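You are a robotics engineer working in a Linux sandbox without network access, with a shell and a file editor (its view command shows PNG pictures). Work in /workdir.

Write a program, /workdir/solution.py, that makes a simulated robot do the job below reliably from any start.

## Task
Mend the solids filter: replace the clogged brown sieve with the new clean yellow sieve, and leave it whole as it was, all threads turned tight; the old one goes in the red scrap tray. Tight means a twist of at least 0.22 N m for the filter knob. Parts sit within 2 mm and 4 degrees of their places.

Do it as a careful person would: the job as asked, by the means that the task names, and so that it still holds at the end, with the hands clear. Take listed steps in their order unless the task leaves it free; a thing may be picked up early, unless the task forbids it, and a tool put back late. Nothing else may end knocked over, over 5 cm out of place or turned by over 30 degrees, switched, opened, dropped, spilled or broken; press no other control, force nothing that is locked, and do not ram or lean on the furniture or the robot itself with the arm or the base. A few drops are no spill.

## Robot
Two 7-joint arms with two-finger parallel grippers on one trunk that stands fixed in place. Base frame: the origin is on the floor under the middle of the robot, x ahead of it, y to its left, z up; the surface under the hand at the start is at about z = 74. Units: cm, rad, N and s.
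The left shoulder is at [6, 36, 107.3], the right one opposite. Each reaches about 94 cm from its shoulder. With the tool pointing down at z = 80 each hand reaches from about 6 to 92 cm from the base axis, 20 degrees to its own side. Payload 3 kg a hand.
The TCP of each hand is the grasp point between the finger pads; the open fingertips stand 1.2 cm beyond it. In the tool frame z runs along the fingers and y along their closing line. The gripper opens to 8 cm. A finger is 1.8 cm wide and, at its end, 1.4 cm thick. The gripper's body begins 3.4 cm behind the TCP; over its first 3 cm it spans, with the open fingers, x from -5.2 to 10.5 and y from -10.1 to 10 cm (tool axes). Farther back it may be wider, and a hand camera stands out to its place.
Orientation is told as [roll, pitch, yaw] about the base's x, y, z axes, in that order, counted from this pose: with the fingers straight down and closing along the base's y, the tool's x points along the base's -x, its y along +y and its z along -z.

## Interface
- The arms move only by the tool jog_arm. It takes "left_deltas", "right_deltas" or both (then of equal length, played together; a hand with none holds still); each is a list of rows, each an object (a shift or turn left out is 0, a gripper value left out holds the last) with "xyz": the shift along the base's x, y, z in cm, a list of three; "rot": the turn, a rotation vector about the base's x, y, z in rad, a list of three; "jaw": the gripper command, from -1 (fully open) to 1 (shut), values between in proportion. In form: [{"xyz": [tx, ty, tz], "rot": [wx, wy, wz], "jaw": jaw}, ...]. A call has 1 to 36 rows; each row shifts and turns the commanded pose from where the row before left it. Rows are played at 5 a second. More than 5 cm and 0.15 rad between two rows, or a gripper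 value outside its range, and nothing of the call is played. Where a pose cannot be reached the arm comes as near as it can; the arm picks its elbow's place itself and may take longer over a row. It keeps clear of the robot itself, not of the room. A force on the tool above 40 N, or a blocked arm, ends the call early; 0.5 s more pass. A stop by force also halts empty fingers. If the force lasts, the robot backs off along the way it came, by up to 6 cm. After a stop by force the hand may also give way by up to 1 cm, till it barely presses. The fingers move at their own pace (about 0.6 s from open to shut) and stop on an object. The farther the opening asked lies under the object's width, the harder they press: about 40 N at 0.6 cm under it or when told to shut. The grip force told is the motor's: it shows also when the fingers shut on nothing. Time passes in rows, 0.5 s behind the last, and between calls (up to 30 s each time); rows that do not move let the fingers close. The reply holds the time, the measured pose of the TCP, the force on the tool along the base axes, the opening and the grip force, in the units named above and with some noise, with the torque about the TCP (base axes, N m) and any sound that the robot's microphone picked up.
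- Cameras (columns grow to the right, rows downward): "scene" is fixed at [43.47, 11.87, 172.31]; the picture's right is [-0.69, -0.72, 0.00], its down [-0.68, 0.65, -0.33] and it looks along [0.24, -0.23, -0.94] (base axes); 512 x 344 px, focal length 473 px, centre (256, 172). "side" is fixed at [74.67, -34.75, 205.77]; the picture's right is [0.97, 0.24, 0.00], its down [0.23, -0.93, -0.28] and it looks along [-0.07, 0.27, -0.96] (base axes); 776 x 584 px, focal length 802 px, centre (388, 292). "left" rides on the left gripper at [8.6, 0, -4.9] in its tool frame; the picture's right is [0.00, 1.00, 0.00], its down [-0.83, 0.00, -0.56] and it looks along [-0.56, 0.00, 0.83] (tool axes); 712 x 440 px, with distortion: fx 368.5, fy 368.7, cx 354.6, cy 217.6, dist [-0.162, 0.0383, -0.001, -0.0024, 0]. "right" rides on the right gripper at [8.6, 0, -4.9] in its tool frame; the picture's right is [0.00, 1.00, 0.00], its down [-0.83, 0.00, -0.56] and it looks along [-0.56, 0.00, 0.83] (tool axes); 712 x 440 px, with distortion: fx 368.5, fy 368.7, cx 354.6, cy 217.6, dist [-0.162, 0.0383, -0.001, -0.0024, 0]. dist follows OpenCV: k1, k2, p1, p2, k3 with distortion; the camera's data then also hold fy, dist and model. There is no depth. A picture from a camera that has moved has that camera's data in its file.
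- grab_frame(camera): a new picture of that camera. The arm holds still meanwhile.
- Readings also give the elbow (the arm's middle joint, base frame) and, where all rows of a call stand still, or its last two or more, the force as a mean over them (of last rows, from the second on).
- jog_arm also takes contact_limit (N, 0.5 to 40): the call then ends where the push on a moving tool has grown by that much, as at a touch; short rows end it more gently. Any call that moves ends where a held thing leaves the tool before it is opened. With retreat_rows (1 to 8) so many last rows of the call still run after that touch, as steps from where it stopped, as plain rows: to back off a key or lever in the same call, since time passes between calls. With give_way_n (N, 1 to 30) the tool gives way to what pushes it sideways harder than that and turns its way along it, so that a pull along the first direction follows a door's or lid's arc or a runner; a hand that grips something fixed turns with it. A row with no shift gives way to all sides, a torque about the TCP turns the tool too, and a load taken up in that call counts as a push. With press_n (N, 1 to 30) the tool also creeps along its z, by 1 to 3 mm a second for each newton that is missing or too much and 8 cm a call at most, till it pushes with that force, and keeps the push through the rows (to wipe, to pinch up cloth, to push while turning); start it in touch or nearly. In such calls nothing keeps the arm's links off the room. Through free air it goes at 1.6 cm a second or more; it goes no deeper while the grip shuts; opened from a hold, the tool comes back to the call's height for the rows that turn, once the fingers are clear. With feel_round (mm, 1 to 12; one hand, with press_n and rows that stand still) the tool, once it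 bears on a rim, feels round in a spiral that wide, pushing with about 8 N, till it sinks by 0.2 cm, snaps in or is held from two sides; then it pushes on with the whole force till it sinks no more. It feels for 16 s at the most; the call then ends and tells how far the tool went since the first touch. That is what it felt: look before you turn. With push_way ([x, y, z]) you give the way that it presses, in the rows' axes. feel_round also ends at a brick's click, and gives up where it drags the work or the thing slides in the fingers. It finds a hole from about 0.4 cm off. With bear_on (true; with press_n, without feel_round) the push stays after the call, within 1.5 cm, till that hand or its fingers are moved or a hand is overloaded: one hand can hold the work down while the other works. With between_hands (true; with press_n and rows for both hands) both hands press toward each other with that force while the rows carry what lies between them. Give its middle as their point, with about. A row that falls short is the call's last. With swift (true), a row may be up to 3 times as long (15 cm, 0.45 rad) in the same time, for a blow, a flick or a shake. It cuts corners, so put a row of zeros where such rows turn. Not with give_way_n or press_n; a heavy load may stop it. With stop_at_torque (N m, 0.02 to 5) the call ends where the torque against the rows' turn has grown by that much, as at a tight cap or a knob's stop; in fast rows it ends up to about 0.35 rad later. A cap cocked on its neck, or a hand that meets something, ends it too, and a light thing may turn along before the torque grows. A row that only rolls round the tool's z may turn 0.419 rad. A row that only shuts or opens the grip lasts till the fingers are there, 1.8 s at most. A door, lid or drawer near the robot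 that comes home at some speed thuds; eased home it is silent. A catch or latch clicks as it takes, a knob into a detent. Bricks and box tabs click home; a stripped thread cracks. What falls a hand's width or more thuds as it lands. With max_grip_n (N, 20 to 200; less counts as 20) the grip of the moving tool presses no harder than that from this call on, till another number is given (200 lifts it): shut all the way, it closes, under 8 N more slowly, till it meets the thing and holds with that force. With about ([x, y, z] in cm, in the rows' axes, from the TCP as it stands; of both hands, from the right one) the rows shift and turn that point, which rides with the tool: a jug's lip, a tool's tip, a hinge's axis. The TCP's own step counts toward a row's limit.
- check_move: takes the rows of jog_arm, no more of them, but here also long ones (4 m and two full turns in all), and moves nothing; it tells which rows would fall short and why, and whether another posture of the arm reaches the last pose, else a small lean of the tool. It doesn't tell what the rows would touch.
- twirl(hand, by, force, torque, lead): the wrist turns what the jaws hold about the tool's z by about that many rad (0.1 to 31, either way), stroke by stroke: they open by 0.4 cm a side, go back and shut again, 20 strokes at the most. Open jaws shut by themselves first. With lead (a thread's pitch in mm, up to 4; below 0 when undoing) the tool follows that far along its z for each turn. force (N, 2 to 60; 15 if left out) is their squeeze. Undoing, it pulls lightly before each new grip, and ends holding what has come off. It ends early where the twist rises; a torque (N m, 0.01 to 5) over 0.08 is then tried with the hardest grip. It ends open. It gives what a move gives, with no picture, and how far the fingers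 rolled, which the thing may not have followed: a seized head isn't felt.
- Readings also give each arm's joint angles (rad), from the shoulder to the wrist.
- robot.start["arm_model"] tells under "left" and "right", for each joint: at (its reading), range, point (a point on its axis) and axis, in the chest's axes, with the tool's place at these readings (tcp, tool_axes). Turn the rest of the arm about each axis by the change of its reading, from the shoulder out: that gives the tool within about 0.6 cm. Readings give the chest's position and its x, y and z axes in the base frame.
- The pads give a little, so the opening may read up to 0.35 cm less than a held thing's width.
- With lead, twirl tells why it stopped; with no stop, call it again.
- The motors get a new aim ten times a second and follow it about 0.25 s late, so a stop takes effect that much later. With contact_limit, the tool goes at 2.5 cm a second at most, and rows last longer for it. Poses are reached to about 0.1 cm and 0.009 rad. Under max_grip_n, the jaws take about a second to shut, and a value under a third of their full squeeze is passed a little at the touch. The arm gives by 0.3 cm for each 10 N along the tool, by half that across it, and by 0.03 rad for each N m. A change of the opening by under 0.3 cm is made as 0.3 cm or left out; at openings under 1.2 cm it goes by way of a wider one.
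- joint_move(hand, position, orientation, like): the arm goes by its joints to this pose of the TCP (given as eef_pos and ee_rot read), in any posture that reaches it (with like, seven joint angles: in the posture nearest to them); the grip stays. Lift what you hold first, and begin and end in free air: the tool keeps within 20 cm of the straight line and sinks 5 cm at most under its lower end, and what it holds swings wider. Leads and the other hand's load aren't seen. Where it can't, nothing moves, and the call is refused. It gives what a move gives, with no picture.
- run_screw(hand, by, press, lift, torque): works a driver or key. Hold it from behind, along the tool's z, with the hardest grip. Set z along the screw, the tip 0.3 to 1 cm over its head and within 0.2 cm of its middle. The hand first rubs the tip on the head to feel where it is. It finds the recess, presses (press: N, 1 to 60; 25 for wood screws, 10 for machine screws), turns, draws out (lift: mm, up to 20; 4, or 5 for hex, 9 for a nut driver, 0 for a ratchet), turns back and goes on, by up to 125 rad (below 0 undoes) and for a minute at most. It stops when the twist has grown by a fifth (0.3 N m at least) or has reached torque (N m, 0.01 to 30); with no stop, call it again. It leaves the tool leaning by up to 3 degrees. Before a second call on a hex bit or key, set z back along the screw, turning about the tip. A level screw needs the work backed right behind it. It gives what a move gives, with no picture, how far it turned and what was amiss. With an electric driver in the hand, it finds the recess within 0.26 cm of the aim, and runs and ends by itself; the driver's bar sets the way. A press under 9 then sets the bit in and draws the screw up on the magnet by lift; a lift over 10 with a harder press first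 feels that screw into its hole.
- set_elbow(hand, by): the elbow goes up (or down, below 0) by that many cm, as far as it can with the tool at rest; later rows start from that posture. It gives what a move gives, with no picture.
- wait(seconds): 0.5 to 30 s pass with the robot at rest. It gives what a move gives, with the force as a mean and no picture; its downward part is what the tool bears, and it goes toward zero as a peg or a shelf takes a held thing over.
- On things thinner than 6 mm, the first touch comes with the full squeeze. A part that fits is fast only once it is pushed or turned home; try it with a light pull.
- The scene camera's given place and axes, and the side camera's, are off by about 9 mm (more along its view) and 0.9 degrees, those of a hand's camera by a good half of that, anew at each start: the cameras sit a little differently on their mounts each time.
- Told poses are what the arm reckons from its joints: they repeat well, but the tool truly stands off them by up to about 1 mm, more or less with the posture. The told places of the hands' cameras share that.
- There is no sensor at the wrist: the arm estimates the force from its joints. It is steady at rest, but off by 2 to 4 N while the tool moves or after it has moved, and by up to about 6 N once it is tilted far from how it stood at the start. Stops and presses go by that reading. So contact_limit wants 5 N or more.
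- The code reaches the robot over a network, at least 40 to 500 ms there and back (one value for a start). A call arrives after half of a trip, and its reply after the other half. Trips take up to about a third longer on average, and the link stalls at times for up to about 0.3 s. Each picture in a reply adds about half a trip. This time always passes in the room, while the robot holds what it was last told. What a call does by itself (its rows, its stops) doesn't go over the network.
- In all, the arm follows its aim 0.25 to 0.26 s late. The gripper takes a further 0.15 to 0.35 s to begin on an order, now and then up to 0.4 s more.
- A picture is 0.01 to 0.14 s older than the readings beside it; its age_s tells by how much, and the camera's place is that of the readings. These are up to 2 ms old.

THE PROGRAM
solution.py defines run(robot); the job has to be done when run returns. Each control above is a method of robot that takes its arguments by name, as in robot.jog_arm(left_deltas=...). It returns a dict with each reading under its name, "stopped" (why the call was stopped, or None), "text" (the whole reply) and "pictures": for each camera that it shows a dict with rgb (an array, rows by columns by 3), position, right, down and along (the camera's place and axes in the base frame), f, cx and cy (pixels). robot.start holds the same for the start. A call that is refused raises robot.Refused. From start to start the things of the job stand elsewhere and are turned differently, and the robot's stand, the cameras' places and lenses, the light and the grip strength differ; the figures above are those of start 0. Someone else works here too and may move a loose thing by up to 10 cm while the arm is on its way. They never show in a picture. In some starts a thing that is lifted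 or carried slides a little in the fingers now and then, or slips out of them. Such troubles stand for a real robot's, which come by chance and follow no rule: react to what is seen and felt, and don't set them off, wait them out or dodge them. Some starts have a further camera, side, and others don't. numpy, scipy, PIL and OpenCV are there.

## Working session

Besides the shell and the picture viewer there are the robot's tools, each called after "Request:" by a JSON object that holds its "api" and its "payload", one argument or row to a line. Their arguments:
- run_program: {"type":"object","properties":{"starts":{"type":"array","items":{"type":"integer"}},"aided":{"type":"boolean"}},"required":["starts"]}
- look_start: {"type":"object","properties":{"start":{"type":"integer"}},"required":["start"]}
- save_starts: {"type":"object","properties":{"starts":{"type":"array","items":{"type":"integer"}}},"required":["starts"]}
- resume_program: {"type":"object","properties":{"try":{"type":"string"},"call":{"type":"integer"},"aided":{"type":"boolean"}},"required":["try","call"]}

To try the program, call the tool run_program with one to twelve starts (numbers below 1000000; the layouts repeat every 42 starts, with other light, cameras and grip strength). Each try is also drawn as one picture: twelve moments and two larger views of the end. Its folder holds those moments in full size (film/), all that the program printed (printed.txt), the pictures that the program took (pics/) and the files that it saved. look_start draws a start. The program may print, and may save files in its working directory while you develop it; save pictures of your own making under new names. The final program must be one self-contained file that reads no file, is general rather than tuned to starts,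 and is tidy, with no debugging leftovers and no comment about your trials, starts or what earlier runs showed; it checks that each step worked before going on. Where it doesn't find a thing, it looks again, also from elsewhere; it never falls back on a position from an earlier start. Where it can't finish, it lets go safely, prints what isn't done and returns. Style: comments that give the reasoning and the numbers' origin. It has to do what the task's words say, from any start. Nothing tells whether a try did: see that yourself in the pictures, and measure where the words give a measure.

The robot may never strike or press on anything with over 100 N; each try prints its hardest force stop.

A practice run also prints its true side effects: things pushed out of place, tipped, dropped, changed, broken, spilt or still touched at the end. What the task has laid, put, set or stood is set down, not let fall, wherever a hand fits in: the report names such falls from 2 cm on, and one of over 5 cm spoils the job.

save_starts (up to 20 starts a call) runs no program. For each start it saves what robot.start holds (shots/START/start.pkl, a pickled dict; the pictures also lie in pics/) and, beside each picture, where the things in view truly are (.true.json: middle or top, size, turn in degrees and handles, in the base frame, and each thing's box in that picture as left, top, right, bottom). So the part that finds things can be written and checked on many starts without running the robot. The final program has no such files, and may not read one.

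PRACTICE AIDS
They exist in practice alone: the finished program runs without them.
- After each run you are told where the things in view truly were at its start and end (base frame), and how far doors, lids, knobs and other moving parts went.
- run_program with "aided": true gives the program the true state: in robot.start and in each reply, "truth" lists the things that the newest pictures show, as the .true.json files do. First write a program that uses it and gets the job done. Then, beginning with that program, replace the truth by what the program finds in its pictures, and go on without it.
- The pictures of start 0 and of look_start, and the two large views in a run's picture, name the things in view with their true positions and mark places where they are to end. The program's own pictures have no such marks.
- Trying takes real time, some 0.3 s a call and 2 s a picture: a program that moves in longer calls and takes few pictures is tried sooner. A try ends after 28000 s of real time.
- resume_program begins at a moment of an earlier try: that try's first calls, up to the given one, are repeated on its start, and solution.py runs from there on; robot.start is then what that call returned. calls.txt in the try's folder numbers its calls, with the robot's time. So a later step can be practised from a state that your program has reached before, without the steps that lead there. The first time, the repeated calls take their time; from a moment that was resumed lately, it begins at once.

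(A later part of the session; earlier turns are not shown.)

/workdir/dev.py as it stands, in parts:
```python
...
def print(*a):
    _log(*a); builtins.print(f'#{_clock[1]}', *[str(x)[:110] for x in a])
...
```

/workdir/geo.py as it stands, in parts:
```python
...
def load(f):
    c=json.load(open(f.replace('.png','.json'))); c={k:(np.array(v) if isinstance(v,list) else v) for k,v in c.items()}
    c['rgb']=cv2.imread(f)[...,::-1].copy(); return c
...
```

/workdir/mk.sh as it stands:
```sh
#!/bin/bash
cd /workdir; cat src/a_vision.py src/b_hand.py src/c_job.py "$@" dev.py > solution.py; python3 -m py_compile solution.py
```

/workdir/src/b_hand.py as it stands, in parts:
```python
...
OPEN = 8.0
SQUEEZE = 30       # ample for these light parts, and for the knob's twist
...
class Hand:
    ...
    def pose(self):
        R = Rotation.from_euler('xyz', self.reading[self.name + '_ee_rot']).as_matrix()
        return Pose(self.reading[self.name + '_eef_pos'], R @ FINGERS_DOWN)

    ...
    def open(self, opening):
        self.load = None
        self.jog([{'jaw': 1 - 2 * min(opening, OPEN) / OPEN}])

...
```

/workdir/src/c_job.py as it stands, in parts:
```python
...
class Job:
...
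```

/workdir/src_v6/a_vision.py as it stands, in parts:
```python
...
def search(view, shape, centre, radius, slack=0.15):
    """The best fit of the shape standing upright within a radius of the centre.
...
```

```bash
cd /workdir && cat > src/d_rod.py <<'EOF'


# ======== practice only: lose the part on the rod and shut on the rod unnoticed ========
import random
_left = {}
_pull = Job.follows_pull
def _p2(job, force):
    hand = job.hand; name = hand.load.part.name
    if name != 'knob':
        if name not in _left:
            rnd = random.Random(str(job.robot.start['left_eef_pos']) + name)
            _left[name] = {'lid': rnd.randint(3, 4), 'baffle': rnd.randint(2, 6), 'brown sieve': rnd.randint(2, 9)}.get(name, -1)
        _left[name] -= 1
        if _left[name] == -1:
            key = hand.name + '_deltas'
            job.robot.jog_arm(**{key: [{'jaw': 1 - 2 * (hand.opening + 0.7) / OPEN}]})
            r = job.robot.jog_arm(**{key: [{'jaw': 1}]}, max_grip_n=SQUEEZE)
            print('PRACTICE: lost', name, 'at', round(hand.pose.p[2] - job.board, 1), 'w', r[hand.name + '_grip_width'])
    return _pull(job, force)
Job.follows_pull = _p2
EOF
./mk.sh src/d_rod.py
```

```text
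(no output)
```

Request:
{"api": "run_program", "payload": {
  "starts": [1016,1020,17,24,26,29,33,35],
  "aided": true
}}

```text
start 1016: the program ran to its end; ended at 859 s after 530 calls; force stops 0; side effects: none; picture: runs/037_start1016/film.png
truly, at the start (base frame, cm): clean yellow sieve middle [83.3, 27.5, 77.4], turned -71.0 degrees; blue baffle middle [78.1, 3.5, 83.1], turned -90.0 degrees; clear filter lid middle [78.1, 3.5, 84.5], turned -90.0 degrees; filter knob middle [78.1, 3.5, 87.0], turned -90.0 degrees; clogged brown sieve middle [78.1, 3.5, 79.8], turned -90.0 degrees; filter scrap top [75.6, -20.0, 75.4], turned -90.0 degrees; red scrap tray middle [75.6, -20.0, 76.5], turned -90.0 degrees; solids filter bowl middle [78.1, 3.5, 81.2], turned -90.0 degrees; work board middle [81.1, 3.5, 74.8], turned -90.0 degrees
truly, at the end (base frame, cm): clean yellow sieve middle [78.1, 3.5, 79.8], turned -90.0 degrees; blue baffle middle [78.1, 3.4, 83.1], turned -91.0 degrees; clear filter lid middle [78.1, 3.4, 84.5], turned -87.0 degrees; filter knob middle [78.1, 3.5, 87.0], turned -138.0 degrees; clogged brown sieve middle [75.6, -20.1, 77.8], turned -114.0 degrees; filter scrap top [75.6, -20.0, 75.4], turned -90.0 degrees
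#139 PRACTICE: lost lid at 12.9 w 0.73
#141 Setback: the lid has slipped out of the fingers.
#199 PRACTICE: lost baffle at 10.6 w 0.8
#201 Setback: the baffle has slipped out of the fingers.
#268 PRACTICE: lost brown sieve at 9.9 w 0.77
#270 Setback: the brown sieve has slipped out of the fingers.
#313 Setback: the brown sieve has slipped out of the fingers.
#530 The filter is mended.
#530 real s 1257 sim s 859.0 elbow (np.float64(44.0), 'right', 244)

start 1020: the program ran to its end; ended at 883 s after 505 calls; force stops 0; side effects: none; picture: runs/037_start1020/film.png
truly, at the start (base frame, cm): clean yellow sieve middle [65.1, 18.7, 77.4], turned 99.0 degrees; blue baffle middle [63.1, -6.5, 83.1], turned -90.0 degrees; clear filter lid middle [63.1, -6.5, 84.5], turned -90.0 degrees; filter knob middle [63.1, -6.5, 87.0], turned -90.0 degrees; clogged brown sieve middle [63.1, -6.5, 79.8], turned -90.0 degrees; filter scrap top [60.6, -30.0, 75.4], turned -90.0 degrees; red scrap tray middle [60.6, -30.0, 76.5], turned -90.0 degrees; solids filter bowl middle [63.1, -6.5, 81.2], turned -90.0 degrees; work board middle [66.1, -6.5, 74.8], turned -90.0 degrees
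truly, at the end (base frame, cm): clean yellow sieve middle [63.1, -6.5, 79.8], turned 81.0 degrees; blue baffle middle [63.1, -6.6, 83.1], turned 179.0 degrees; clear filter lid middle [63.1, -6.6, 84.5], turned -69.0 degrees; filter knob middle [63.1, -6.5, 87.0], turned -43.0 degrees; clogged brown sieve middle [60.6, -30.0, 77.8], turned -126.0 degrees; filter scrap top [60.6, -30.0, 75.4], turned -90.0 degrees
#148 PRACTICE: lost lid at 13.4 w 0.7
#150 Setback: the lid has slipped out of the fingers.
#177 Setback: the lid has slipped out of the fingers.
#220 PRACTICE: lost baffle at 13.0 w 0.75
#222 Setback: the baffle has slipped out of the fingers.
#293 PRACTICE: lost brown sieve at 12.9 w 0.75
#295 Setback: the brown sieve has slipped out of the fingers.
#505 The filter is mended.
#505 real s 1295 sim s 882.8 elbow (np.float64(47.3), 'left', 505)

start 17: the program ran to its end; ended at 901 s after 494 calls; force stops 0; side effects: none; picture: runs/037_start17/film.png
truly, at the start (base frame, cm): clean yellow sieve middle [67.4, 20.2, 77.4], turned 141.0 degrees; blue baffle middle [68.1, -11.5, 83.1], turned -90.0 degrees; clear filter lid middle [68.1, -11.5, 84.5], turned -90.0 degrees; filter knob middle [68.1, -11.5, 87.0], turned -90.0 degrees; clogged brown sieve middle [68.1, -11.5, 79.8], turned -90.0 degrees; filter scrap top [65.6, -35.0, 75.4], turned -90.0 degrees; red scrap tray middle [65.6, -35.0, 76.5], turned -90.0 degrees; solids filter bowl middle [68.1, -11.5, 81.2], turned -90.0 degrees; work board middle [71.1, -11.5, 74.8], turned -90.0 degrees
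truly, at the end (base frame, cm): clean yellow sieve middle [68.2, -11.5, 79.8], turned 119.0 degrees; blue baffle middle [68.1, -11.5, 83.1], turned -90.0 degrees; clear filter lid middle [68.2, -11.5, 84.5], turned -91.0 degrees; filter knob middle [68.1, -11.5, 87.0], turned -88.0 degrees; clogged brown sieve middle [65.7, -35.1, 77.8], turned -126.0 degrees; filter scrap top [65.6, -35.0, 75.4], turned -90.0 degrees
#153 PRACTICE: lost lid at 12.9 w 0.74
#155 Setback: the lid has slipped out of the fingers.
#209 PRACTICE: lost baffle at 11.2 w 0.78
#211 Setback: the baffle has slipped out of the fingers.
#275 PRACTICE: lost brown sieve at 9.3 w 0.78
#277 Setback: the brown sieve has slipped out of the fingers.
#494 The filter is mended.
#494 real s 1388 sim s 900.5 elbow (np.float64(52.3), 'left', 240)

start 24: the program ran to its end; ended at 849 s after 477 calls; force stops 0; side effects: none; picture: runs/037_start24/film.png
truly, at the start (base frame, cm): clean yellow sieve middle [73.4, 27.2, 77.4], turned 32.0 degrees; blue baffle middle [78.1, -1.5, 83.1], turned -90.0 degrees; clear filter lid middle [78.1, -1.5, 84.5], turned -90.0 degrees; filter knob middle [78.1, -1.5, 87.0], turned -90.0 degrees; clogged brown sieve middle [78.1, -1.5, 79.8], turned -90.0 degrees; filter scrap top [75.6, -25.0, 75.4], turned -90.0 degrees; red scrap tray middle [75.6, -25.0, 76.5], turned -90.0 degrees; solids filter bowl middle [78.1, -1.5, 81.2], turned -90.0 degrees; work board middle [81.1, -1.5, 74.8], turned -90.0 degrees
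truly, at the end (base frame, cm): clean yellow sieve middle [78.1, -1.6, 79.8], turned 11.0 degrees; blue baffle middle [78.1, -1.6, 83.1], turned -90.0 degrees; clear filter lid middle [78.1, -1.5, 84.5], turned -90.0 degrees; filter knob middle [78.1, -1.5, 87.0], turned 101.0 degrees; clogged brown sieve middle [75.6, -25.0, 77.8], turned -117.0 degrees; filter scrap top [75.6, -25.0, 75.4], turned -90.0 degrees
#123 PRACTICE: lost lid at 13.5 w 0.7
#125 Setback: the lid has slipped out of the fingers.
#186 PRACTICE: lost baffle at 11.2 w 0.78
#188 Setback: the baffle has slipped out of the fingers.
#258 Setback: the brown sieve has slipped out of the fingers.
#283 PRACTICE: lost brown sieve at 7.5 w 2.0
#477 The filter is mended.
#477 real s 1224 sim s 848.7 elbow (np.float64(42.1), 'left', 321)

start 26: the program ran to its end; ended at 871 s after 508 calls; force stops 0; side effects: none; picture: runs/037_start26/film.png
truly, at the start (base frame, cm): clean yellow sieve middle [59.3, 28.6, 77.4], turned -39.0 degrees; blue baffle middle [68.1, -1.5, 83.1], turned -90.0 degrees; clear filter lid middle [68.1, -1.5, 84.5], turned -90.0 degrees; filter knob middle [68.1, -1.5, 87.0], turned -90.0 degrees; clogged brown sieve middle [68.1, -1.5, 79.8], turned -90.0 degrees; filter scrap top [65.6, -25.0, 75.4], turned -90.0 degrees; red scrap tray middle [65.6, -25.0, 76.5], turned -90.0 degrees; solids filter bowl middle [68.1, -1.5, 81.2], turned -90.0 degrees; work board middle [71.1, -1.5, 74.8], turned -90.0 degrees
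truly, at the end (base frame, cm): clean yellow sieve middle [68.1, -1.6, 79.8], turned -79.0 degrees; blue baffle middle [68.1, -1.6, 83.1], turned -90.0 degrees; clear filter lid middle [68.2, -1.5, 84.5], turned -99.0 degrees; filter knob middle [68.1, -1.5, 87.0], turned -82.0 degrees; clogged brown sieve middle [65.6, -25.1, 77.8], turned -109.0 degrees; filter scrap top [65.6, -25.0, 75.4], turned -90.0 degrees
#164 PRACTICE: lost lid at 13.5 w 0.71
#166 Setback: the lid has slipped out of the fingers.
#223 PRACTICE: lost baffle at 12.9 w 0.74
#225 Setback: the baffle has slipped out of the fingers.
#286 PRACTICE: lost brown sieve at 8.8 w 0.78
#288 Setback: the brown sieve has slipped out of the fingers.
#508 The filter is mended.
#508 real s 1279 sim s 871.2 elbow (np.float64(42.1), 'left', 350)

start 29: the program ran to its end; ended at 926 s after 481 calls; force stops 0; side effects: none; picture: runs/037_start29/film.png
truly, at the start (base frame, cm): clean yellow sieve middle [63.1, 11.5, 77.4], turned 81.0 degrees; blue baffle middle [73.1, -6.5, 83.1], turned -90.0 degrees; clear filter lid middle [73.1, -6.5, 84.5], turned -90.0 degrees; filter knob middle [73.1, -6.5, 87.0], turned -90.0 degrees; clogged brown sieve middle [73.1, -6.5, 79.8], turned -90.0 degrees; filter scrap top [70.6, -30.0, 75.4], turned -90.0 degrees; red scrap tray middle [70.6, -30.0, 76.5], turned -90.0 degrees; solids filter bowl middle [73.1, -6.5, 81.2], turned -90.0 degrees
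truly, at the end (base frame, cm): clean yellow sieve middle [73.1, -6.5, 79.8], turned 64.0 degrees; blue baffle middle [73.1, -6.5, 83.1], turned -89.0 degrees; clear filter lid middle [73.2, -6.5, 84.5], turned -91.0 degrees; filter knob middle [73.1, -6.5, 87.0], turned 1.0 degrees; clogged brown sieve middle [70.7, -30.0, 77.8], turned -109.0 degrees; filter scrap top [70.6, -30.0, 75.4], turned -90.0 degrees
#142 PRACTICE: lost lid at 13.0 w 0.73
#144 Setback: the lid has slipped out of the fingers.
#200 PRACTICE: lost baffle at 12.3 w 0.77
#202 Setback: the baffle has slipped out of the fingers.
#268 PRACTICE: lost brown sieve at 10.6 w 0.78
#270 Setback: the brown sieve has slipped out of the fingers.
#481 The filter is mended.
#481 real s 1312 sim s 925.6 elbow (np.float64(46.9), 'left', 400)

start 33: the program ran to its end; ended at 916 s after 498 calls; force stops 0; side effects: none; picture: runs/037_start33/film.png
truly, at the start (base frame, cm): clean yellow sieve middle [51.3, 18.9, 77.4], turned -102.0 degrees; blue baffle middle [63.1, -1.5, 83.1], turned -90.0 degrees; clear filter lid middle [63.1, -1.5, 84.5], turned -90.0 degrees; filter knob middle [63.1, -1.5, 87.0], turned -90.0 degrees; clogged brown sieve middle [63.1, -1.5, 79.8], turned -90.0 degrees; filter scrap top [60.6, -25.0, 75.4], turned -90.0 degrees; red scrap tray middle [60.6, -25.0, 76.5], turned -90.0 degrees; solids filter bowl middle [63.1, -1.5, 81.2], turned -90.0 degrees; work board middle [66.1, -1.5, 74.8], turned -90.0 degrees
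truly, at the end (base frame, cm): clean yellow sieve middle [63.1, -1.5, 79.8], turned -130.0 degrees; blue baffle middle [63.1, -1.5, 83.1], turned -92.0 degrees; clear filter lid middle [63.1, -1.5, 84.5], turned -90.0 degrees; filter knob middle [63.1, -1.5, 87.0], turned -88.0 degrees; clogged brown sieve middle [60.6, -25.0, 77.8], turned -129.0 degrees; filter scrap top [60.6, -25.0, 75.4], turned -90.0 degrees
#161 PRACTICE: lost lid at 13.5 w 0.7
#163 Setback: the lid has slipped out of the fingers.
#217 PRACTICE: lost baffle at 10.6 w 0.8
#219 Setback: the baffle has slipped out of the fingers.
#281 PRACTICE: lost brown sieve at 8.8 w 0.8
#283 Setback: the brown sieve has slipped out of the fingers.
#498 The filter is mended.
#498 real s 1332 sim s 916.1 elbow (np.float64(42.4), 'left', 493)

start 35: the program ran to its end; ended at 803 s after 501 calls; force stops 0; side effects: none; picture: runs/037_start35/film.png
truly, at the start (base frame, cm): clean yellow sieve middle [64.8, 32.8, 77.4], turned 104.0 degrees; blue baffle middle [68.1, 3.5, 83.1], turned -90.0 degrees; clear filter lid middle [68.1, 3.5, 84.5], turned -90.0 degrees; filter knob middle [68.1, 3.5, 87.0], turned -90.0 degrees; clogged brown sieve middle [68.1, 3.5, 79.8], turned -90.0 degrees; filter scrap top [65.6, -20.0, 75.4], turned -90.0 degrees; red scrap tray middle [65.6, -20.0, 76.5], turned -90.0 degrees; solids filter bowl middle [68.1, 3.5, 81.2], turned -90.0 degrees; work board middle [71.1, 3.5, 74.8], turned -90.0 degrees
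truly, at the end (base frame, cm): clean yellow sieve middle [68.2, 3.5, 79.8], turned 55.0 degrees; blue baffle middle [68.2, 3.5, 83.1], turned -91.0 degrees; clear filter lid middle [68.2, 3.5, 84.5], turned -91.0 degrees; filter knob middle [68.1, 3.5, 87.0], turned 47.0 degrees; clogged brown sieve middle [65.6, -20.2, 77.8], turned -111.0 degrees; filter scrap top [65.6, -20.0, 75.4], turned -90.0 degrees
#162 PRACTICE: lost lid at 13.5 w 0.7
#164 Setback: the lid has slipped out of the fingers.
#219 PRACTICE: lost baffle at 12.4 w 0.76
#221 Setback: the baffle has slipped out of the fingers.
#288 PRACTICE: lost brown sieve at 11.8 w 0.76
#290 Setback: the brown sieve has slipped out of the fingers.
#501 The filter is mended.
#501 real s 1240 sim s 803.4 elbow (np.float64(44.0), 'right', 262)
```

```bash
cd /workdir; for f in runs/037*/log.txt; do echo "$f: $(grep 'TRUE solids' $f | sed -E 's/.*bowl //' | sort -u | tr '\n' ';')"; done | cut -c1-300
python3 - <<'EOF'
import re,glob,numpy as np
allz=[]
for f in sorted(glob.glob('/workdir/runs/037*/log.txt')):
    z=[];stops=0
    for l in open(f):
        m=re.search(r'feel \[0\.\s+0\.\s+0\.6\] 0\.15 20 -> (\w+).*F\[([^]]*)\]',l)
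        if m:
            z.append(-float(m.group(2).split(',')[2])); stops+=m.group(1)=='True'
    print(f.split('/')[-2],len(z),'stops',stops,'borne min/max',min(z),max(z)); allz+=z
print(np.percentile(allz,[50,90,99,100]))
EOF
grep -h "follows_pull 7" -B1 runs/037*/log.txt | grep feel | cut -c1-170 | head -40; grep -c "sticks" runs/037*/log.txt
```

```text
runs/037_start1016/log.txt: [78.1, 3.4, 81.2] -90.0 0;[78.1, 3.5, 81.2] -90.0 0;[78.2, 3.4, 81.2] -90.0 0;
runs/037_start1020/log.txt: [63.0, -6.4, 81.2] -90.0 0;[63.0, -6.6, 81.2] -90.0 0;[63.1, -6.5, 81.2] -90.0 0;[63.1, -6.5, 81.2] -91.0 0;
runs/037_start17/log.txt: [68.1, -11.5, 81.2] -89.0 0;[68.1, -11.5, 81.2] -90.0 0;[68.1, -11.5, 81.2] -91.0 0;[68.2, -11.5, 81.2] -90.0 0;
runs/037_start24/log.txt: [78.0, -1.6, 81.2] -90.0 0;[78.1, -1.5, 81.2] -89.0 0;[78.1, -1.5, 81.2] -90.0 0;[78.1, -1.5, 81.2] -91.0 0;[78.1, -1.6, 81.2] -90.0 0;
runs/037_start26/log.txt: [68.1, -1.5, 81.2] -89.0 0;[68.1, -1.5, 81.2] -90.0 0;[68.1, -1.5, 81.2] -91.0 0;[68.1, -1.6, 81.2] -90.0 0;[68.2, -1.6, 81.2] -90.0 0;
runs/037_start29/log.txt: [73.1, -6.5, 81.2] -90.0 0;[73.1, -6.5, 81.2] -91.0 0;[73.1, -6.6, 81.2] -90.0 0;
runs/037_start33/log.txt: [63.1, -1.5, 81.2] -89.0 0;[63.1, -1.5, 81.2] -90.0 0;[63.1, -1.5, 81.2] -91.0 0;[63.1, -1.6, 81.2] -90.0 0;
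runs/037_start35/log.txt: [68.1, 3.5, 81.2] -89.0 0;[68.1, 3.5, 81.2] -90.0 0;[68.1, 3.5, 81.2] -91.0 0;
037_start1016 68 stops 0 borne min/max -1.6 3.2
037_start1020 61 stops 0 borne min/max -0.7 2.4
037_start17 51 stops 0 borne min/max -1.5 2.8
037_start24 57 stops 0 borne min/max -1.7 1.8
037_start26 54 stops 0 borne min/max -0.4 5.5
037_start29 55 stops 0 borne min/max -0.2 2.5
037_start33 50 stops 0 borne min/max -1.3 2.7
037_start35 58 stops 0 borne min/max -1.0 3.3
[0.9  2.27 4.2  5.5 ]
 156.8 #107     feel [0.  0.  0.6] 0.15 7 -> False | at [78.1, 3.52, 89.03] [-0.002, -0.002, 1.243] F[1.3, 0.5, -0.5] T[-0.04, 0.21, 0.08] w3.85
 177.5 #116     feel [0.  0.  0.6] 0.15 7 -> False | at [63.15, -6.57, 88.93] [0.002, 0.002, -2.485] F[-0.3, -0.6, -1.5] T[-0.08, 0.17, -0.16] w3.8
 197.2 #122     feel [0.  0.  0.6] 0.15 7 -> False | at [68.13, -11.59, 88.98] [0.007, 0.0, -2.578] F[0.7, 0.7, 0.3] T[-0.17, -0.07, 0.01] w3.66
 145.7 #89      feel [0.  0.  0.6] 0.15 7 -> False | at [78.11, -1.49, 89.12] [0.0, -0.003, -2.489] F[0.7, 0.0, 0.1] T[-0.07, 0.12, -0.1] w3.92
 196.0 #132     feel [0.  0.  0.6] 0.15 7 -> False | at [68.05, -1.57, 89.03] [-0.003, 0.002, -2.447] F[-0.7, -2.3, -1.1] T[0.19, -0.18, 0.03] w3.81
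 186.7 #111     feel [0.  0.  0.6] 0.15 7 -> False | at [73.09, -6.48, 89.07] [0.003, -0.005, -2.572] F[-1.3, -0.8, -0.4] T[-0.07, -0.29, 0.23] w3.76
 204.0 #129     feel [0.  0.  0.6] 0.15 7 -> False | at [63.2, -1.59, 89.02] [0.002, -0.007, -2.419] F[0.8, 1.2, 0.2] T[-0.15, 0.08, -0.15] w3.65
 179.8 #129     feel [0.  0.  0.6] 0.15 7 -> False | at [68.15, 3.44, 89.01] [0.007, 0.0, 1.026] F[0.0, 2.2, -2.5] T[-0.25, 0.05, -0.04] w3.67
runs/037_start1016/log.txt:0
runs/037_start1020/log.txt:0
runs/037_start17/log.txt:0
runs/037_start24/log.txt:0
runs/037_start26/log.txt:0
runs/037_start29/log.txt:0
runs/037_start33/log.txt:0
runs/037_start35/log.txt:0
```

```bash
cd /workdir && grep -v "head pan, tilt: \[[-0-9., ]*\]'\]$" runs/037_start1020/log.txt | grep -E "TRUE blue|seated.*baffle|close_on baffle|Setback|PRACTICE" | cut -c1-200; grep -n "baffle_yaw" src/c_job.py
```

```text
  11.9 #7         TRUE blue baffle [63.1, -6.5, 83.1] -90.0 0
 188.8 #123       TRUE blue baffle [63.1, -6.4, 83.1] -90.0 0
 220.9 #148     PRACTICE: lost lid at 13.4 w 0.7
 224.1 #150  Setback: the lid has slipped out of the fingers.
 258.3 #177  Setback: the lid has slipped out of the fingers.
 312.4 #206   seated view206 baffle -> <[63.07 -6.43 82.12] y-0.001 t0.000> 
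 321.1 #212   close_on baffle <[63.02 -6.44 82.17] y-0.001 t0.000> <[63.02 -6.44 84.37] y0.000 t3.142> -> None 
 332.3 #220     PRACTICE: lost baffle at 13.0 w 0.75
 335.4 #222  Setback: the baffle has slipped out of the fingers.
 341.1 #227      TRUE blue baffle [63.1, -6.4, 83.1] -136.0 0
 341.1 #227   seated view227 baffle -> <[63.14 -6.47 82.09] y0.774 t0.000> 
 343.6 #231   seated view231 baffle -> <[63.13 -6.48 82.15] y0.775 t0.000> 
 353.2 #238   close_on baffle <[63.05 -6.47 82.17] y0.775 t0.000> <[63.05 -6.47 84.37] y0.000 t3.142> -> None 
 373.5 #254       TRUE blue baffle [41.6, -15.5, 93.8] -140.0 0
 377.1 #257       TRUE blue baffle [41.5, -15.4, 76.8] -140.0 0
 391.0 #268      TRUE blue baffle [41.6, -15.4, 74.9] -140.0 0
 425.4 #293     PRACTICE: lost brown sieve at 12.9 w 0.75
 428.6 #295  Setback: the brown sieve has slipped out of the fingers.
 575.8 #404   close_on baffle <[ 41.61 -15.48  74.  ] y0.688 t0.000> <[ 41.61 -15.48  76.2 ] y0.000 t3.142> -> None 
 582.1 #410        TRUE blue baffle [63.1, -6.6, 89.4] -140.0 0
 601.9 #423       TRUE blue baffle [63.0, -6.6, 83.1] 180.0 0
 601.9 #423   seated view423 baffle -> <[63.04 -6.59 82.14] y1.563 t0.000> 
 877.0 #502       TRUE blue baffle [63.1, -6.6, 83.1] 179.0 0
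118:        self.baffle_yaw = None
569:        if part is BAFFLE and self.baffle_yaw is None:
570:            self.baffle_yaw = pose.yaw
713:            turned = self.baffle_yaw + heading_of(hand.load.grasp.inverse().R)
```

```bash
cd /workdir && cat src/a_vision.py src/b_hand.py src/c_job.py > solution.py && python3 -m py_compile solution.py && awk 'length>100' solution.py; wc -l solution.py; rm -rf src_v7 && cp -r src src_v7 && cp solution.py solution_v7.py; grep -n -i -E "trial|debug|practice|start [0-9]|truth|pickle|comes_free" solution.py; md5sum solution.py
```

```text
1682 solution.py
42a7a4eb445f0d9ebb5e323dd616f8fe  solution.py
```

Request:
{"api": "run_program", "payload": {
  "starts": [1024,1025,1026,1027,1028,1029,1030,1031,1032,1033,1034,1035]
}}

```text
start 1024: the program ran to its end; ended at 812 s after 429 calls; force stops 0; side effects: none; picture: runs/038_start1024/film.png
truly, at the start (base frame, cm): clean yellow sieve middle [62.1, 11.6, 77.4], turned 36.0 degrees; blue baffle middle [68.1, -6.5, 83.1], turned -90.0 degrees; clear filter lid middle [68.1, -6.5, 84.5], turned -90.0 degrees; filter knob middle [68.1, -6.5, 87.0], turned -90.0 degrees; clogged brown sieve middle [68.1, -6.5, 79.8], turned -90.0 degrees; filter scrap top [65.6, -30.0, 75.4], turned -90.0 degrees; red scrap tray middle [65.6, -30.0, 76.5], turned -90.0 degrees; solids filter bowl middle [68.1, -6.5, 81.2], turned -90.0 degrees
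truly, at the end (base frame, cm): clean yellow sieve middle [68.1, -6.5, 79.8], turned 18.0 degrees; blue baffle middle [68.2, -6.5, 83.1], turned -91.0 degrees; clear filter lid middle [68.1, -6.5, 84.5], turned -91.0 degrees; filter knob middle [68.1, -6.5, 87.0], turned -44.0 degrees; clogged brown sieve middle [65.7, -30.0, 77.8], turned -125.0 degrees; filter scrap top [65.6, -30.0, 75.4], turned -90.0 degrees
The filter is mended.

start 1025: the program ran to its end; ended at 1133 s after 567 calls; force stops 0; side effects: none; picture: runs/038_start1025/film.png
truly, at the start (base frame, cm): clean yellow sieve middle [67.4, 20.2, 77.4], turned 141.0 degrees; blue baffle middle [68.1, -11.5, 83.1], turned -90.0 degrees; clear filter lid middle [68.1, -11.5, 84.5], turned -90.0 degrees; filter knob middle [68.1, -11.5, 87.0], turned -90.0 degrees; clogged brown sieve middle [68.1, -11.5, 79.8], turned -90.0 degrees; filter scrap top [65.6, -35.0, 75.4], turned -90.0 degrees; red scrap tray middle [65.6, -35.0, 76.5], turned -90.0 degrees; solids filter bowl middle [68.1, -11.5, 81.2], turned -90.0 degrees; work board middle [71.1, -11.5, 74.8], turned -90.0 degrees
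truly, at the end (base frame, cm): clean yellow sieve middle [68.1, -11.6, 79.8], turned 120.0 degrees; blue baffle middle [68.1, -11.6, 83.1], turned -89.0 degrees; clear filter lid middle [68.1, -11.5, 84.5], turned -89.0 degrees; filter knob middle [68.1, -11.5, 87.0], turned -132.0 degrees; clogged brown sieve middle [65.7, -35.1, 77.8], turned -126.0 degrees; filter scrap top [65.6, -35.0, 75.4], turned -90.0 degrees
Setback: the knob has slipped out of the fingers.
The filter is mended.

start 1026: the program ran to its end; ended at 811 s after 395 calls; force stops 0; side effects: none; picture: runs/038_start1026/film.png
truly, at the start (base frame, cm): clean yellow sieve middle [84.1, 24.4, 77.4], turned -73.0 degrees; blue baffle middle [78.1, -1.5, 83.1], turned -90.0 degrees; clear filter lid middle [78.1, -1.5, 84.5], turned -90.0 degrees; filter knob middle [78.1, -1.5, 87.0], turned -90.0 degrees; clogged brown sieve middle [78.1, -1.5, 79.8], turned -90.0 degrees; filter scrap top [75.6, -25.0, 75.4], turned -90.0 degrees; red scrap tray middle [75.6, -25.0, 76.5], turned -90.0 degrees; solids filter bowl middle [78.1, -1.5, 81.2], turned -90.0 degrees; work board middle [81.1, -1.5, 74.8], turned -90.0 degrees
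truly, at the end (base frame, cm): clean yellow sieve middle [78.2, -1.5, 79.8], turned -84.0 degrees; blue baffle middle [78.1, -1.5, 83.1], turned -90.0 degrees; clear filter lid middle [78.1, -1.5, 84.5], turned -90.0 degrees; filter knob middle [78.1, -1.5, 87.0], turned 111.0 degrees; clogged brown sieve middle [75.6, -25.0, 77.8], turned -107.0 degrees; filter scrap top [75.6, -25.0, 75.4], turned -90.0 degrees
The filter is mended.

start 1027: the program ran to its end; ended at 702 s after 383 calls; force stops 0; side effects: none; picture: runs/038_start1027/film.png
truly, at the start (base frame, cm): clean yellow sieve middle [77.3, 30.7, 77.4], turned -38.0 degrees; blue baffle middle [78.1, -1.5, 83.1], turned -90.0 degrees; clear filter lid middle [78.1, -1.5, 84.5], turned -90.0 degrees; filter knob middle [78.1, -1.5, 87.0], turned -90.0 degrees; clogged brown sieve middle [78.1, -1.5, 79.8], turned -90.0 degrees; filter scrap top [75.6, -25.0, 75.4], turned -90.0 degrees; red scrap tray middle [75.6, -25.0, 76.5], turned -90.0 degrees
truly, at the end (base frame, cm): clean yellow sieve middle [78.1, -1.5, 79.8], turned -62.0 degrees; blue baffle middle [78.1, -1.6, 83.1], turned -88.0 degrees; clear filter lid middle [78.1, -1.6, 84.5], turned -88.0 degrees; filter knob middle [78.1, -1.5, 87.0], turned -167.0 degrees; clogged brown sieve middle [75.7, -25.1, 77.8], turned -107.0 degrees; filter scrap top [75.6, -25.0, 75.4], turned -90.0 degrees
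The filter is mended.

start 1028: the program ran to its end; ended at 769 s after 431 calls; force stops 0; side effects: none; picture: runs/038_start1028/film.png
truly, at the start (base frame, cm): clean yellow sieve middle [51.2, 23.7, 77.4], turned -153.0 degrees; blue baffle middle [63.1, 3.5, 83.1], turned -90.0 degrees; clear filter lid middle [63.1, 3.5, 84.5], turned -90.0 degrees; filter knob middle [63.1, 3.5, 87.0], turned -90.0 degrees; clogged brown sieve middle [63.1, 3.5, 79.8], turned -90.0 degrees; filter scrap top [60.6, -20.0, 75.4], turned -90.0 degrees; red scrap tray middle [60.6, -20.0, 76.5], turned -90.0 degrees; solids filter bowl middle [63.1, 3.5, 81.2], turned -90.0 degrees; work board middle [66.1, 3.5, 74.8], turned -90.0 degrees
truly, at the end (base frame, cm): clean yellow sieve middle [63.1, 3.5, 79.8], turned -175.0 degrees; blue baffle middle [63.1, 3.5, 83.1], turned -90.0 degrees; clear filter lid middle [63.1, 3.4, 84.5], turned -90.0 degrees; filter knob middle [63.1, 3.5, 87.0], turned 48.0 degrees; clogged brown sieve middle [60.6, -20.0, 77.8], turned -123.0 degrees; filter scrap top [60.6, -20.0, 75.4], turned -90.0 degrees
The filter is mended.

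start 1029: the program ran to its end; ended at 797 s after 435 calls; force stops 0; side effects: none; picture: runs/038_start1029/film.png
truly, at the start (base frame, cm): clean yellow sieve middle [68.1, 12.8, 77.4], turned -112.0 degrees; blue baffle middle [68.1, -11.5, 83.1], turned -90.0 degrees; clear filter lid middle [68.1, -11.5, 84.5], turned -90.0 degrees; filter knob middle [68.1, -11.5, 87.0], turned -90.0 degrees; clogged brown sieve middle [68.1, -11.5, 79.8], turned -90.0 degrees; filter scrap top [65.6, -35.0, 75.4], turned -90.0 degrees; red scrap tray middle [65.6, -35.0, 76.5], turned -90.0 degrees; solids filter bowl middle [68.1, -11.5, 81.2], turned -90.0 degrees; work board middle [71.1, -11.5, 74.8], turned -90.0 degrees
truly, at the end (base frame, cm): clean yellow sieve middle [68.1, -11.6, 79.8], turned -133.0 degrees; blue baffle middle [68.1, -11.5, 83.1], turned -91.0 degrees; clear filter lid middle [68.1, -11.5, 84.5], turned -88.0 degrees; filter knob middle [68.1, -11.5, 87.0], turned -53.0 degrees; clogged brown sieve middle [65.7, -35.1, 77.8], turned -125.0 degrees; filter scrap top [65.6, -35.0, 75.4], turned -90.0 degrees
The filter is mended.

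start 1030: the program ran to its end; ended at 880 s after 409 calls; force stops 0; side effects: none; picture: runs/038_start1030/film.png
truly, at the start (base frame, cm): clean yellow sieve middle [74.7, 12.3, 77.4], turned -175.0 degrees; blue baffle middle [73.1, -11.5, 83.1], turned -90.0 degrees; clear filter lid middle [73.1, -11.5, 84.5], turned -90.0 degrees; filter knob middle [73.1, -11.5, 87.0], turned -90.0 degrees; clogged brown sieve middle [73.1, -11.5, 79.8], turned -90.0 degrees; filter scrap top [70.6, -35.0, 75.4], turned -90.0 degrees; solids filter bowl middle [73.1, -11.5, 81.2], turned -90.0 degrees; red scrap tray middle [70.6, -35.0, 76.5], turned -90.0 degrees; work board middle [76.1, -11.5, 74.8], turned -90.0 degrees
truly, at the end (base frame, cm): clean yellow sieve middle [73.1, -11.5, 79.8], turned 152.0 degrees; blue baffle middle [73.1, -11.5, 83.1], turned -91.0 degrees; clear filter lid middle [73.0, -11.5, 84.5], turned -90.0 degrees; filter knob middle [73.1, -11.5, 87.0], turned -46.0 degrees; clogged brown sieve middle [70.6, -35.0, 77.8], turned -109.0 degrees; filter scrap top [70.6, -35.0, 75.4], turned -90.0 degrees
The filter is mended.

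start 1031: the program ran to its end; ended at 829 s after 415 calls; force stops 0; side effects: none; picture: runs/038_start1031/film.png
truly, at the start (base frame, cm): clean yellow sieve middle [70.5, 36.4, 77.4], turned -147.0 degrees; blue baffle middle [73.1, 3.5, 83.1], turned -90.0 degrees; clear filter lid middle [73.1, 3.5, 84.5], turned -90.0 degrees; filter knob middle [73.1, 3.5, 87.0], turned -90.0 degrees; clogged brown sieve middle [73.1, 3.5, 79.8], turned -90.0 degrees; filter scrap top [70.6, -20.0, 75.4], turned -90.0 degrees; red scrap tray middle [70.6, -20.0, 76.5], turned -90.0 degrees; solids filter bowl middle [73.1, 3.5, 81.2], turned -90.0 degrees
truly, at the end (base frame, cm): clean yellow sieve middle [73.1, 3.5, 79.8], turned -171.0 degrees; blue baffle middle [73.1, 3.4, 83.1], turned -91.0 degrees; clear filter lid middle [73.1, 3.5, 84.5], turned -92.0 degrees; filter knob middle [73.1, 3.5, 87.0], turned 152.0 degrees; clogged brown sieve middle [70.6, -20.0, 77.8], turned -107.0 degrees; filter scrap top [70.6, -20.0, 75.4], turned -90.0 degrees
The filter is mended.

start 1032: the program ran to its end; ended at 811 s after 383 calls; force stops 0; side effects: none; picture: runs/038_start1032/film.png
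truly, at the start (base frame, cm): clean yellow sieve middle [73.4, 27.2, 77.4], turned 32.0 degrees; blue baffle middle [78.1, -1.5, 83.1], turned -90.0 degrees; clear filter lid middle [78.1, -1.5, 84.5], turned -90.0 degrees; filter knob middle [78.1, -1.5, 87.0], turned -90.0 degrees; clogged brown sieve middle [78.1, -1.5, 79.8], turned -90.0 degrees; filter scrap top [75.6, -25.0, 75.4], turned -90.0 degrees; solids filter bowl middle [78.1, -1.5, 81.2], turned -90.0 degrees
truly, at the end (base frame, cm): clean yellow sieve middle [78.2, -1.5, 79.8], turned 10.0 degrees; blue baffle middle [78.1, -1.5, 83.1], turned -89.0 degrees; clear filter lid middle [78.1, -1.5, 84.5], turned -91.0 degrees; filter knob middle [78.1, -1.5, 87.0], turned -179.0 degrees; clogged brown sieve middle [75.6, -25.0, 77.8], turned -106.0 degrees; filter scrap top [75.6, -25.0, 75.4], turned -90.0 degrees
The filter is mended.

start 1033: the program ran to its end; ended at 772 s after 411 calls; force stops 0; side effects: none; picture: runs/038_start1033/film.png
truly, at the start (base frame, cm): clean yellow sieve middle [79.0, 28.9, 77.4], turned 175.0 degrees; blue baffle middle [78.1, 3.5, 83.1], turned -90.0 degrees; clear filter lid middle [78.1, 3.5, 84.5], turned -90.0 degrees; filter knob middle [78.1, 3.5, 87.0], turned -90.0 degrees; clogged brown sieve middle [78.1, 3.5, 79.8], turned -90.0 degrees; filter scrap top [75.6, -20.0, 75.4], turned -90.0 degrees; red scrap tray middle [75.6, -20.0, 76.5], turned -90.0 degrees
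truly, at the end (base frame, cm): clean yellow sieve middle [78.1, 3.4, 79.8], turned 151.0 degrees; blue baffle middle [78.1, 3.4, 83.1], turned -91.0 degrees; clear filter lid middle [78.1, 3.5, 84.5], turned -90.0 degrees; filter knob middle [78.1, 3.5, 87.0], turned 142.0 degrees; clogged brown sieve middle [75.6, -20.0, 77.8], turned -116.0 degrees; filter scrap top [75.6, -20.0, 75.4], turned -90.0 degrees
The filter is mended.

start 1034: the program ran to its end; ended at 715 s after 416 calls; force stops 0; side effects: none; picture: runs/038_start1034/film.png
truly, at the start (base frame, cm): clean yellow sieve middle [59.3, 28.6, 77.4], turned -39.0 degrees; blue baffle middle [68.1, -1.5, 83.1], turned -90.0 degrees; clear filter lid middle [68.1, -1.5, 84.5], turned -90.0 degrees; filter knob middle [68.1, -1.5, 87.0], turned -90.0 degrees; clogged brown sieve middle [68.1, -1.5, 79.8], turned -90.0 degrees; filter scrap top [65.6, -25.0, 75.4], turned -90.0 degrees; red scrap tray middle [65.6, -25.0, 76.5], turned -90.0 degrees; solids filter bowl middle [68.1, -1.5, 81.2], turned -90.0 degrees; work board middle [71.1, -1.5, 74.8], turned -90.0 degrees
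truly, at the end (base frame, cm): clean yellow sieve middle [68.1, -1.5, 79.8], turned -84.0 degrees; blue baffle middle [68.1, -1.5, 83.1], turned -90.0 degrees; clear filter lid middle [68.1, -1.5, 84.5], turned -90.0 degrees; filter knob middle [68.1, -1.5, 87.0], turned -117.0 degrees; clogged brown sieve middle [65.6, -25.0, 77.8], turned -109.0 degrees; filter scrap top [65.6, -25.0, 75.4], turned -90.0 degrees
The filter is mended.

start 1035: the program ran to its end; ended at 769 s after 436 calls; force stops 0; side effects: none; picture: runs/038_start1035/film.png
truly, at the start (base frame, cm): clean yellow sieve middle [58.5, 29.7, 77.4], turned -142.0 degrees; blue baffle middle [68.1, 3.5, 83.1], turned -90.0 degrees; clear filter lid middle [68.1, 3.5, 84.5], turned -90.0 degrees; filter knob middle [68.1, 3.5, 87.0], turned -90.0 degrees; clogged brown sieve middle [68.1, 3.5, 79.8], turned -90.0 degrees; filter scrap top [65.6, -20.0, 75.4], turned -90.0 degrees; red scrap tray middle [65.6, -20.0, 76.5], turned -90.0 degrees; solids filter bowl middle [68.1, 3.5, 81.2], turned -90.0 degrees; work board middle [71.1, 3.5, 74.8], turned -90.0 degrees
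truly, at the end (base frame, cm): clean yellow sieve middle [68.1, 3.5, 79.8], turned -175.0 degrees; blue baffle middle [68.1, 3.5, 83.1], turned -94.0 degrees; clear filter lid middle [68.1, 3.5, 84.5], turned -90.0 degrees; filter knob middle [68.1, 3.5, 87.0], turned 84.0 degrees; clogged brown sieve middle [65.7, -20.1, 77.8], turned -108.0 degrees; filter scrap top [65.6, -20.0, 75.4], turned -90.0 degrees
The filter is mended.
```

```bash
cd /workdir && md5sum solution.py solution_v7.py runs/038_start1025/solution.py
```

```text
42a7a4eb445f0d9ebb5e323dd616f8fe  solution.py
42a7a4eb445f0d9ebb5e323dd616f8fe  solution_v7.py
42a7a4eb445f0d9ebb5e323dd616f8fe  runs/038_start1025/solution.py
```

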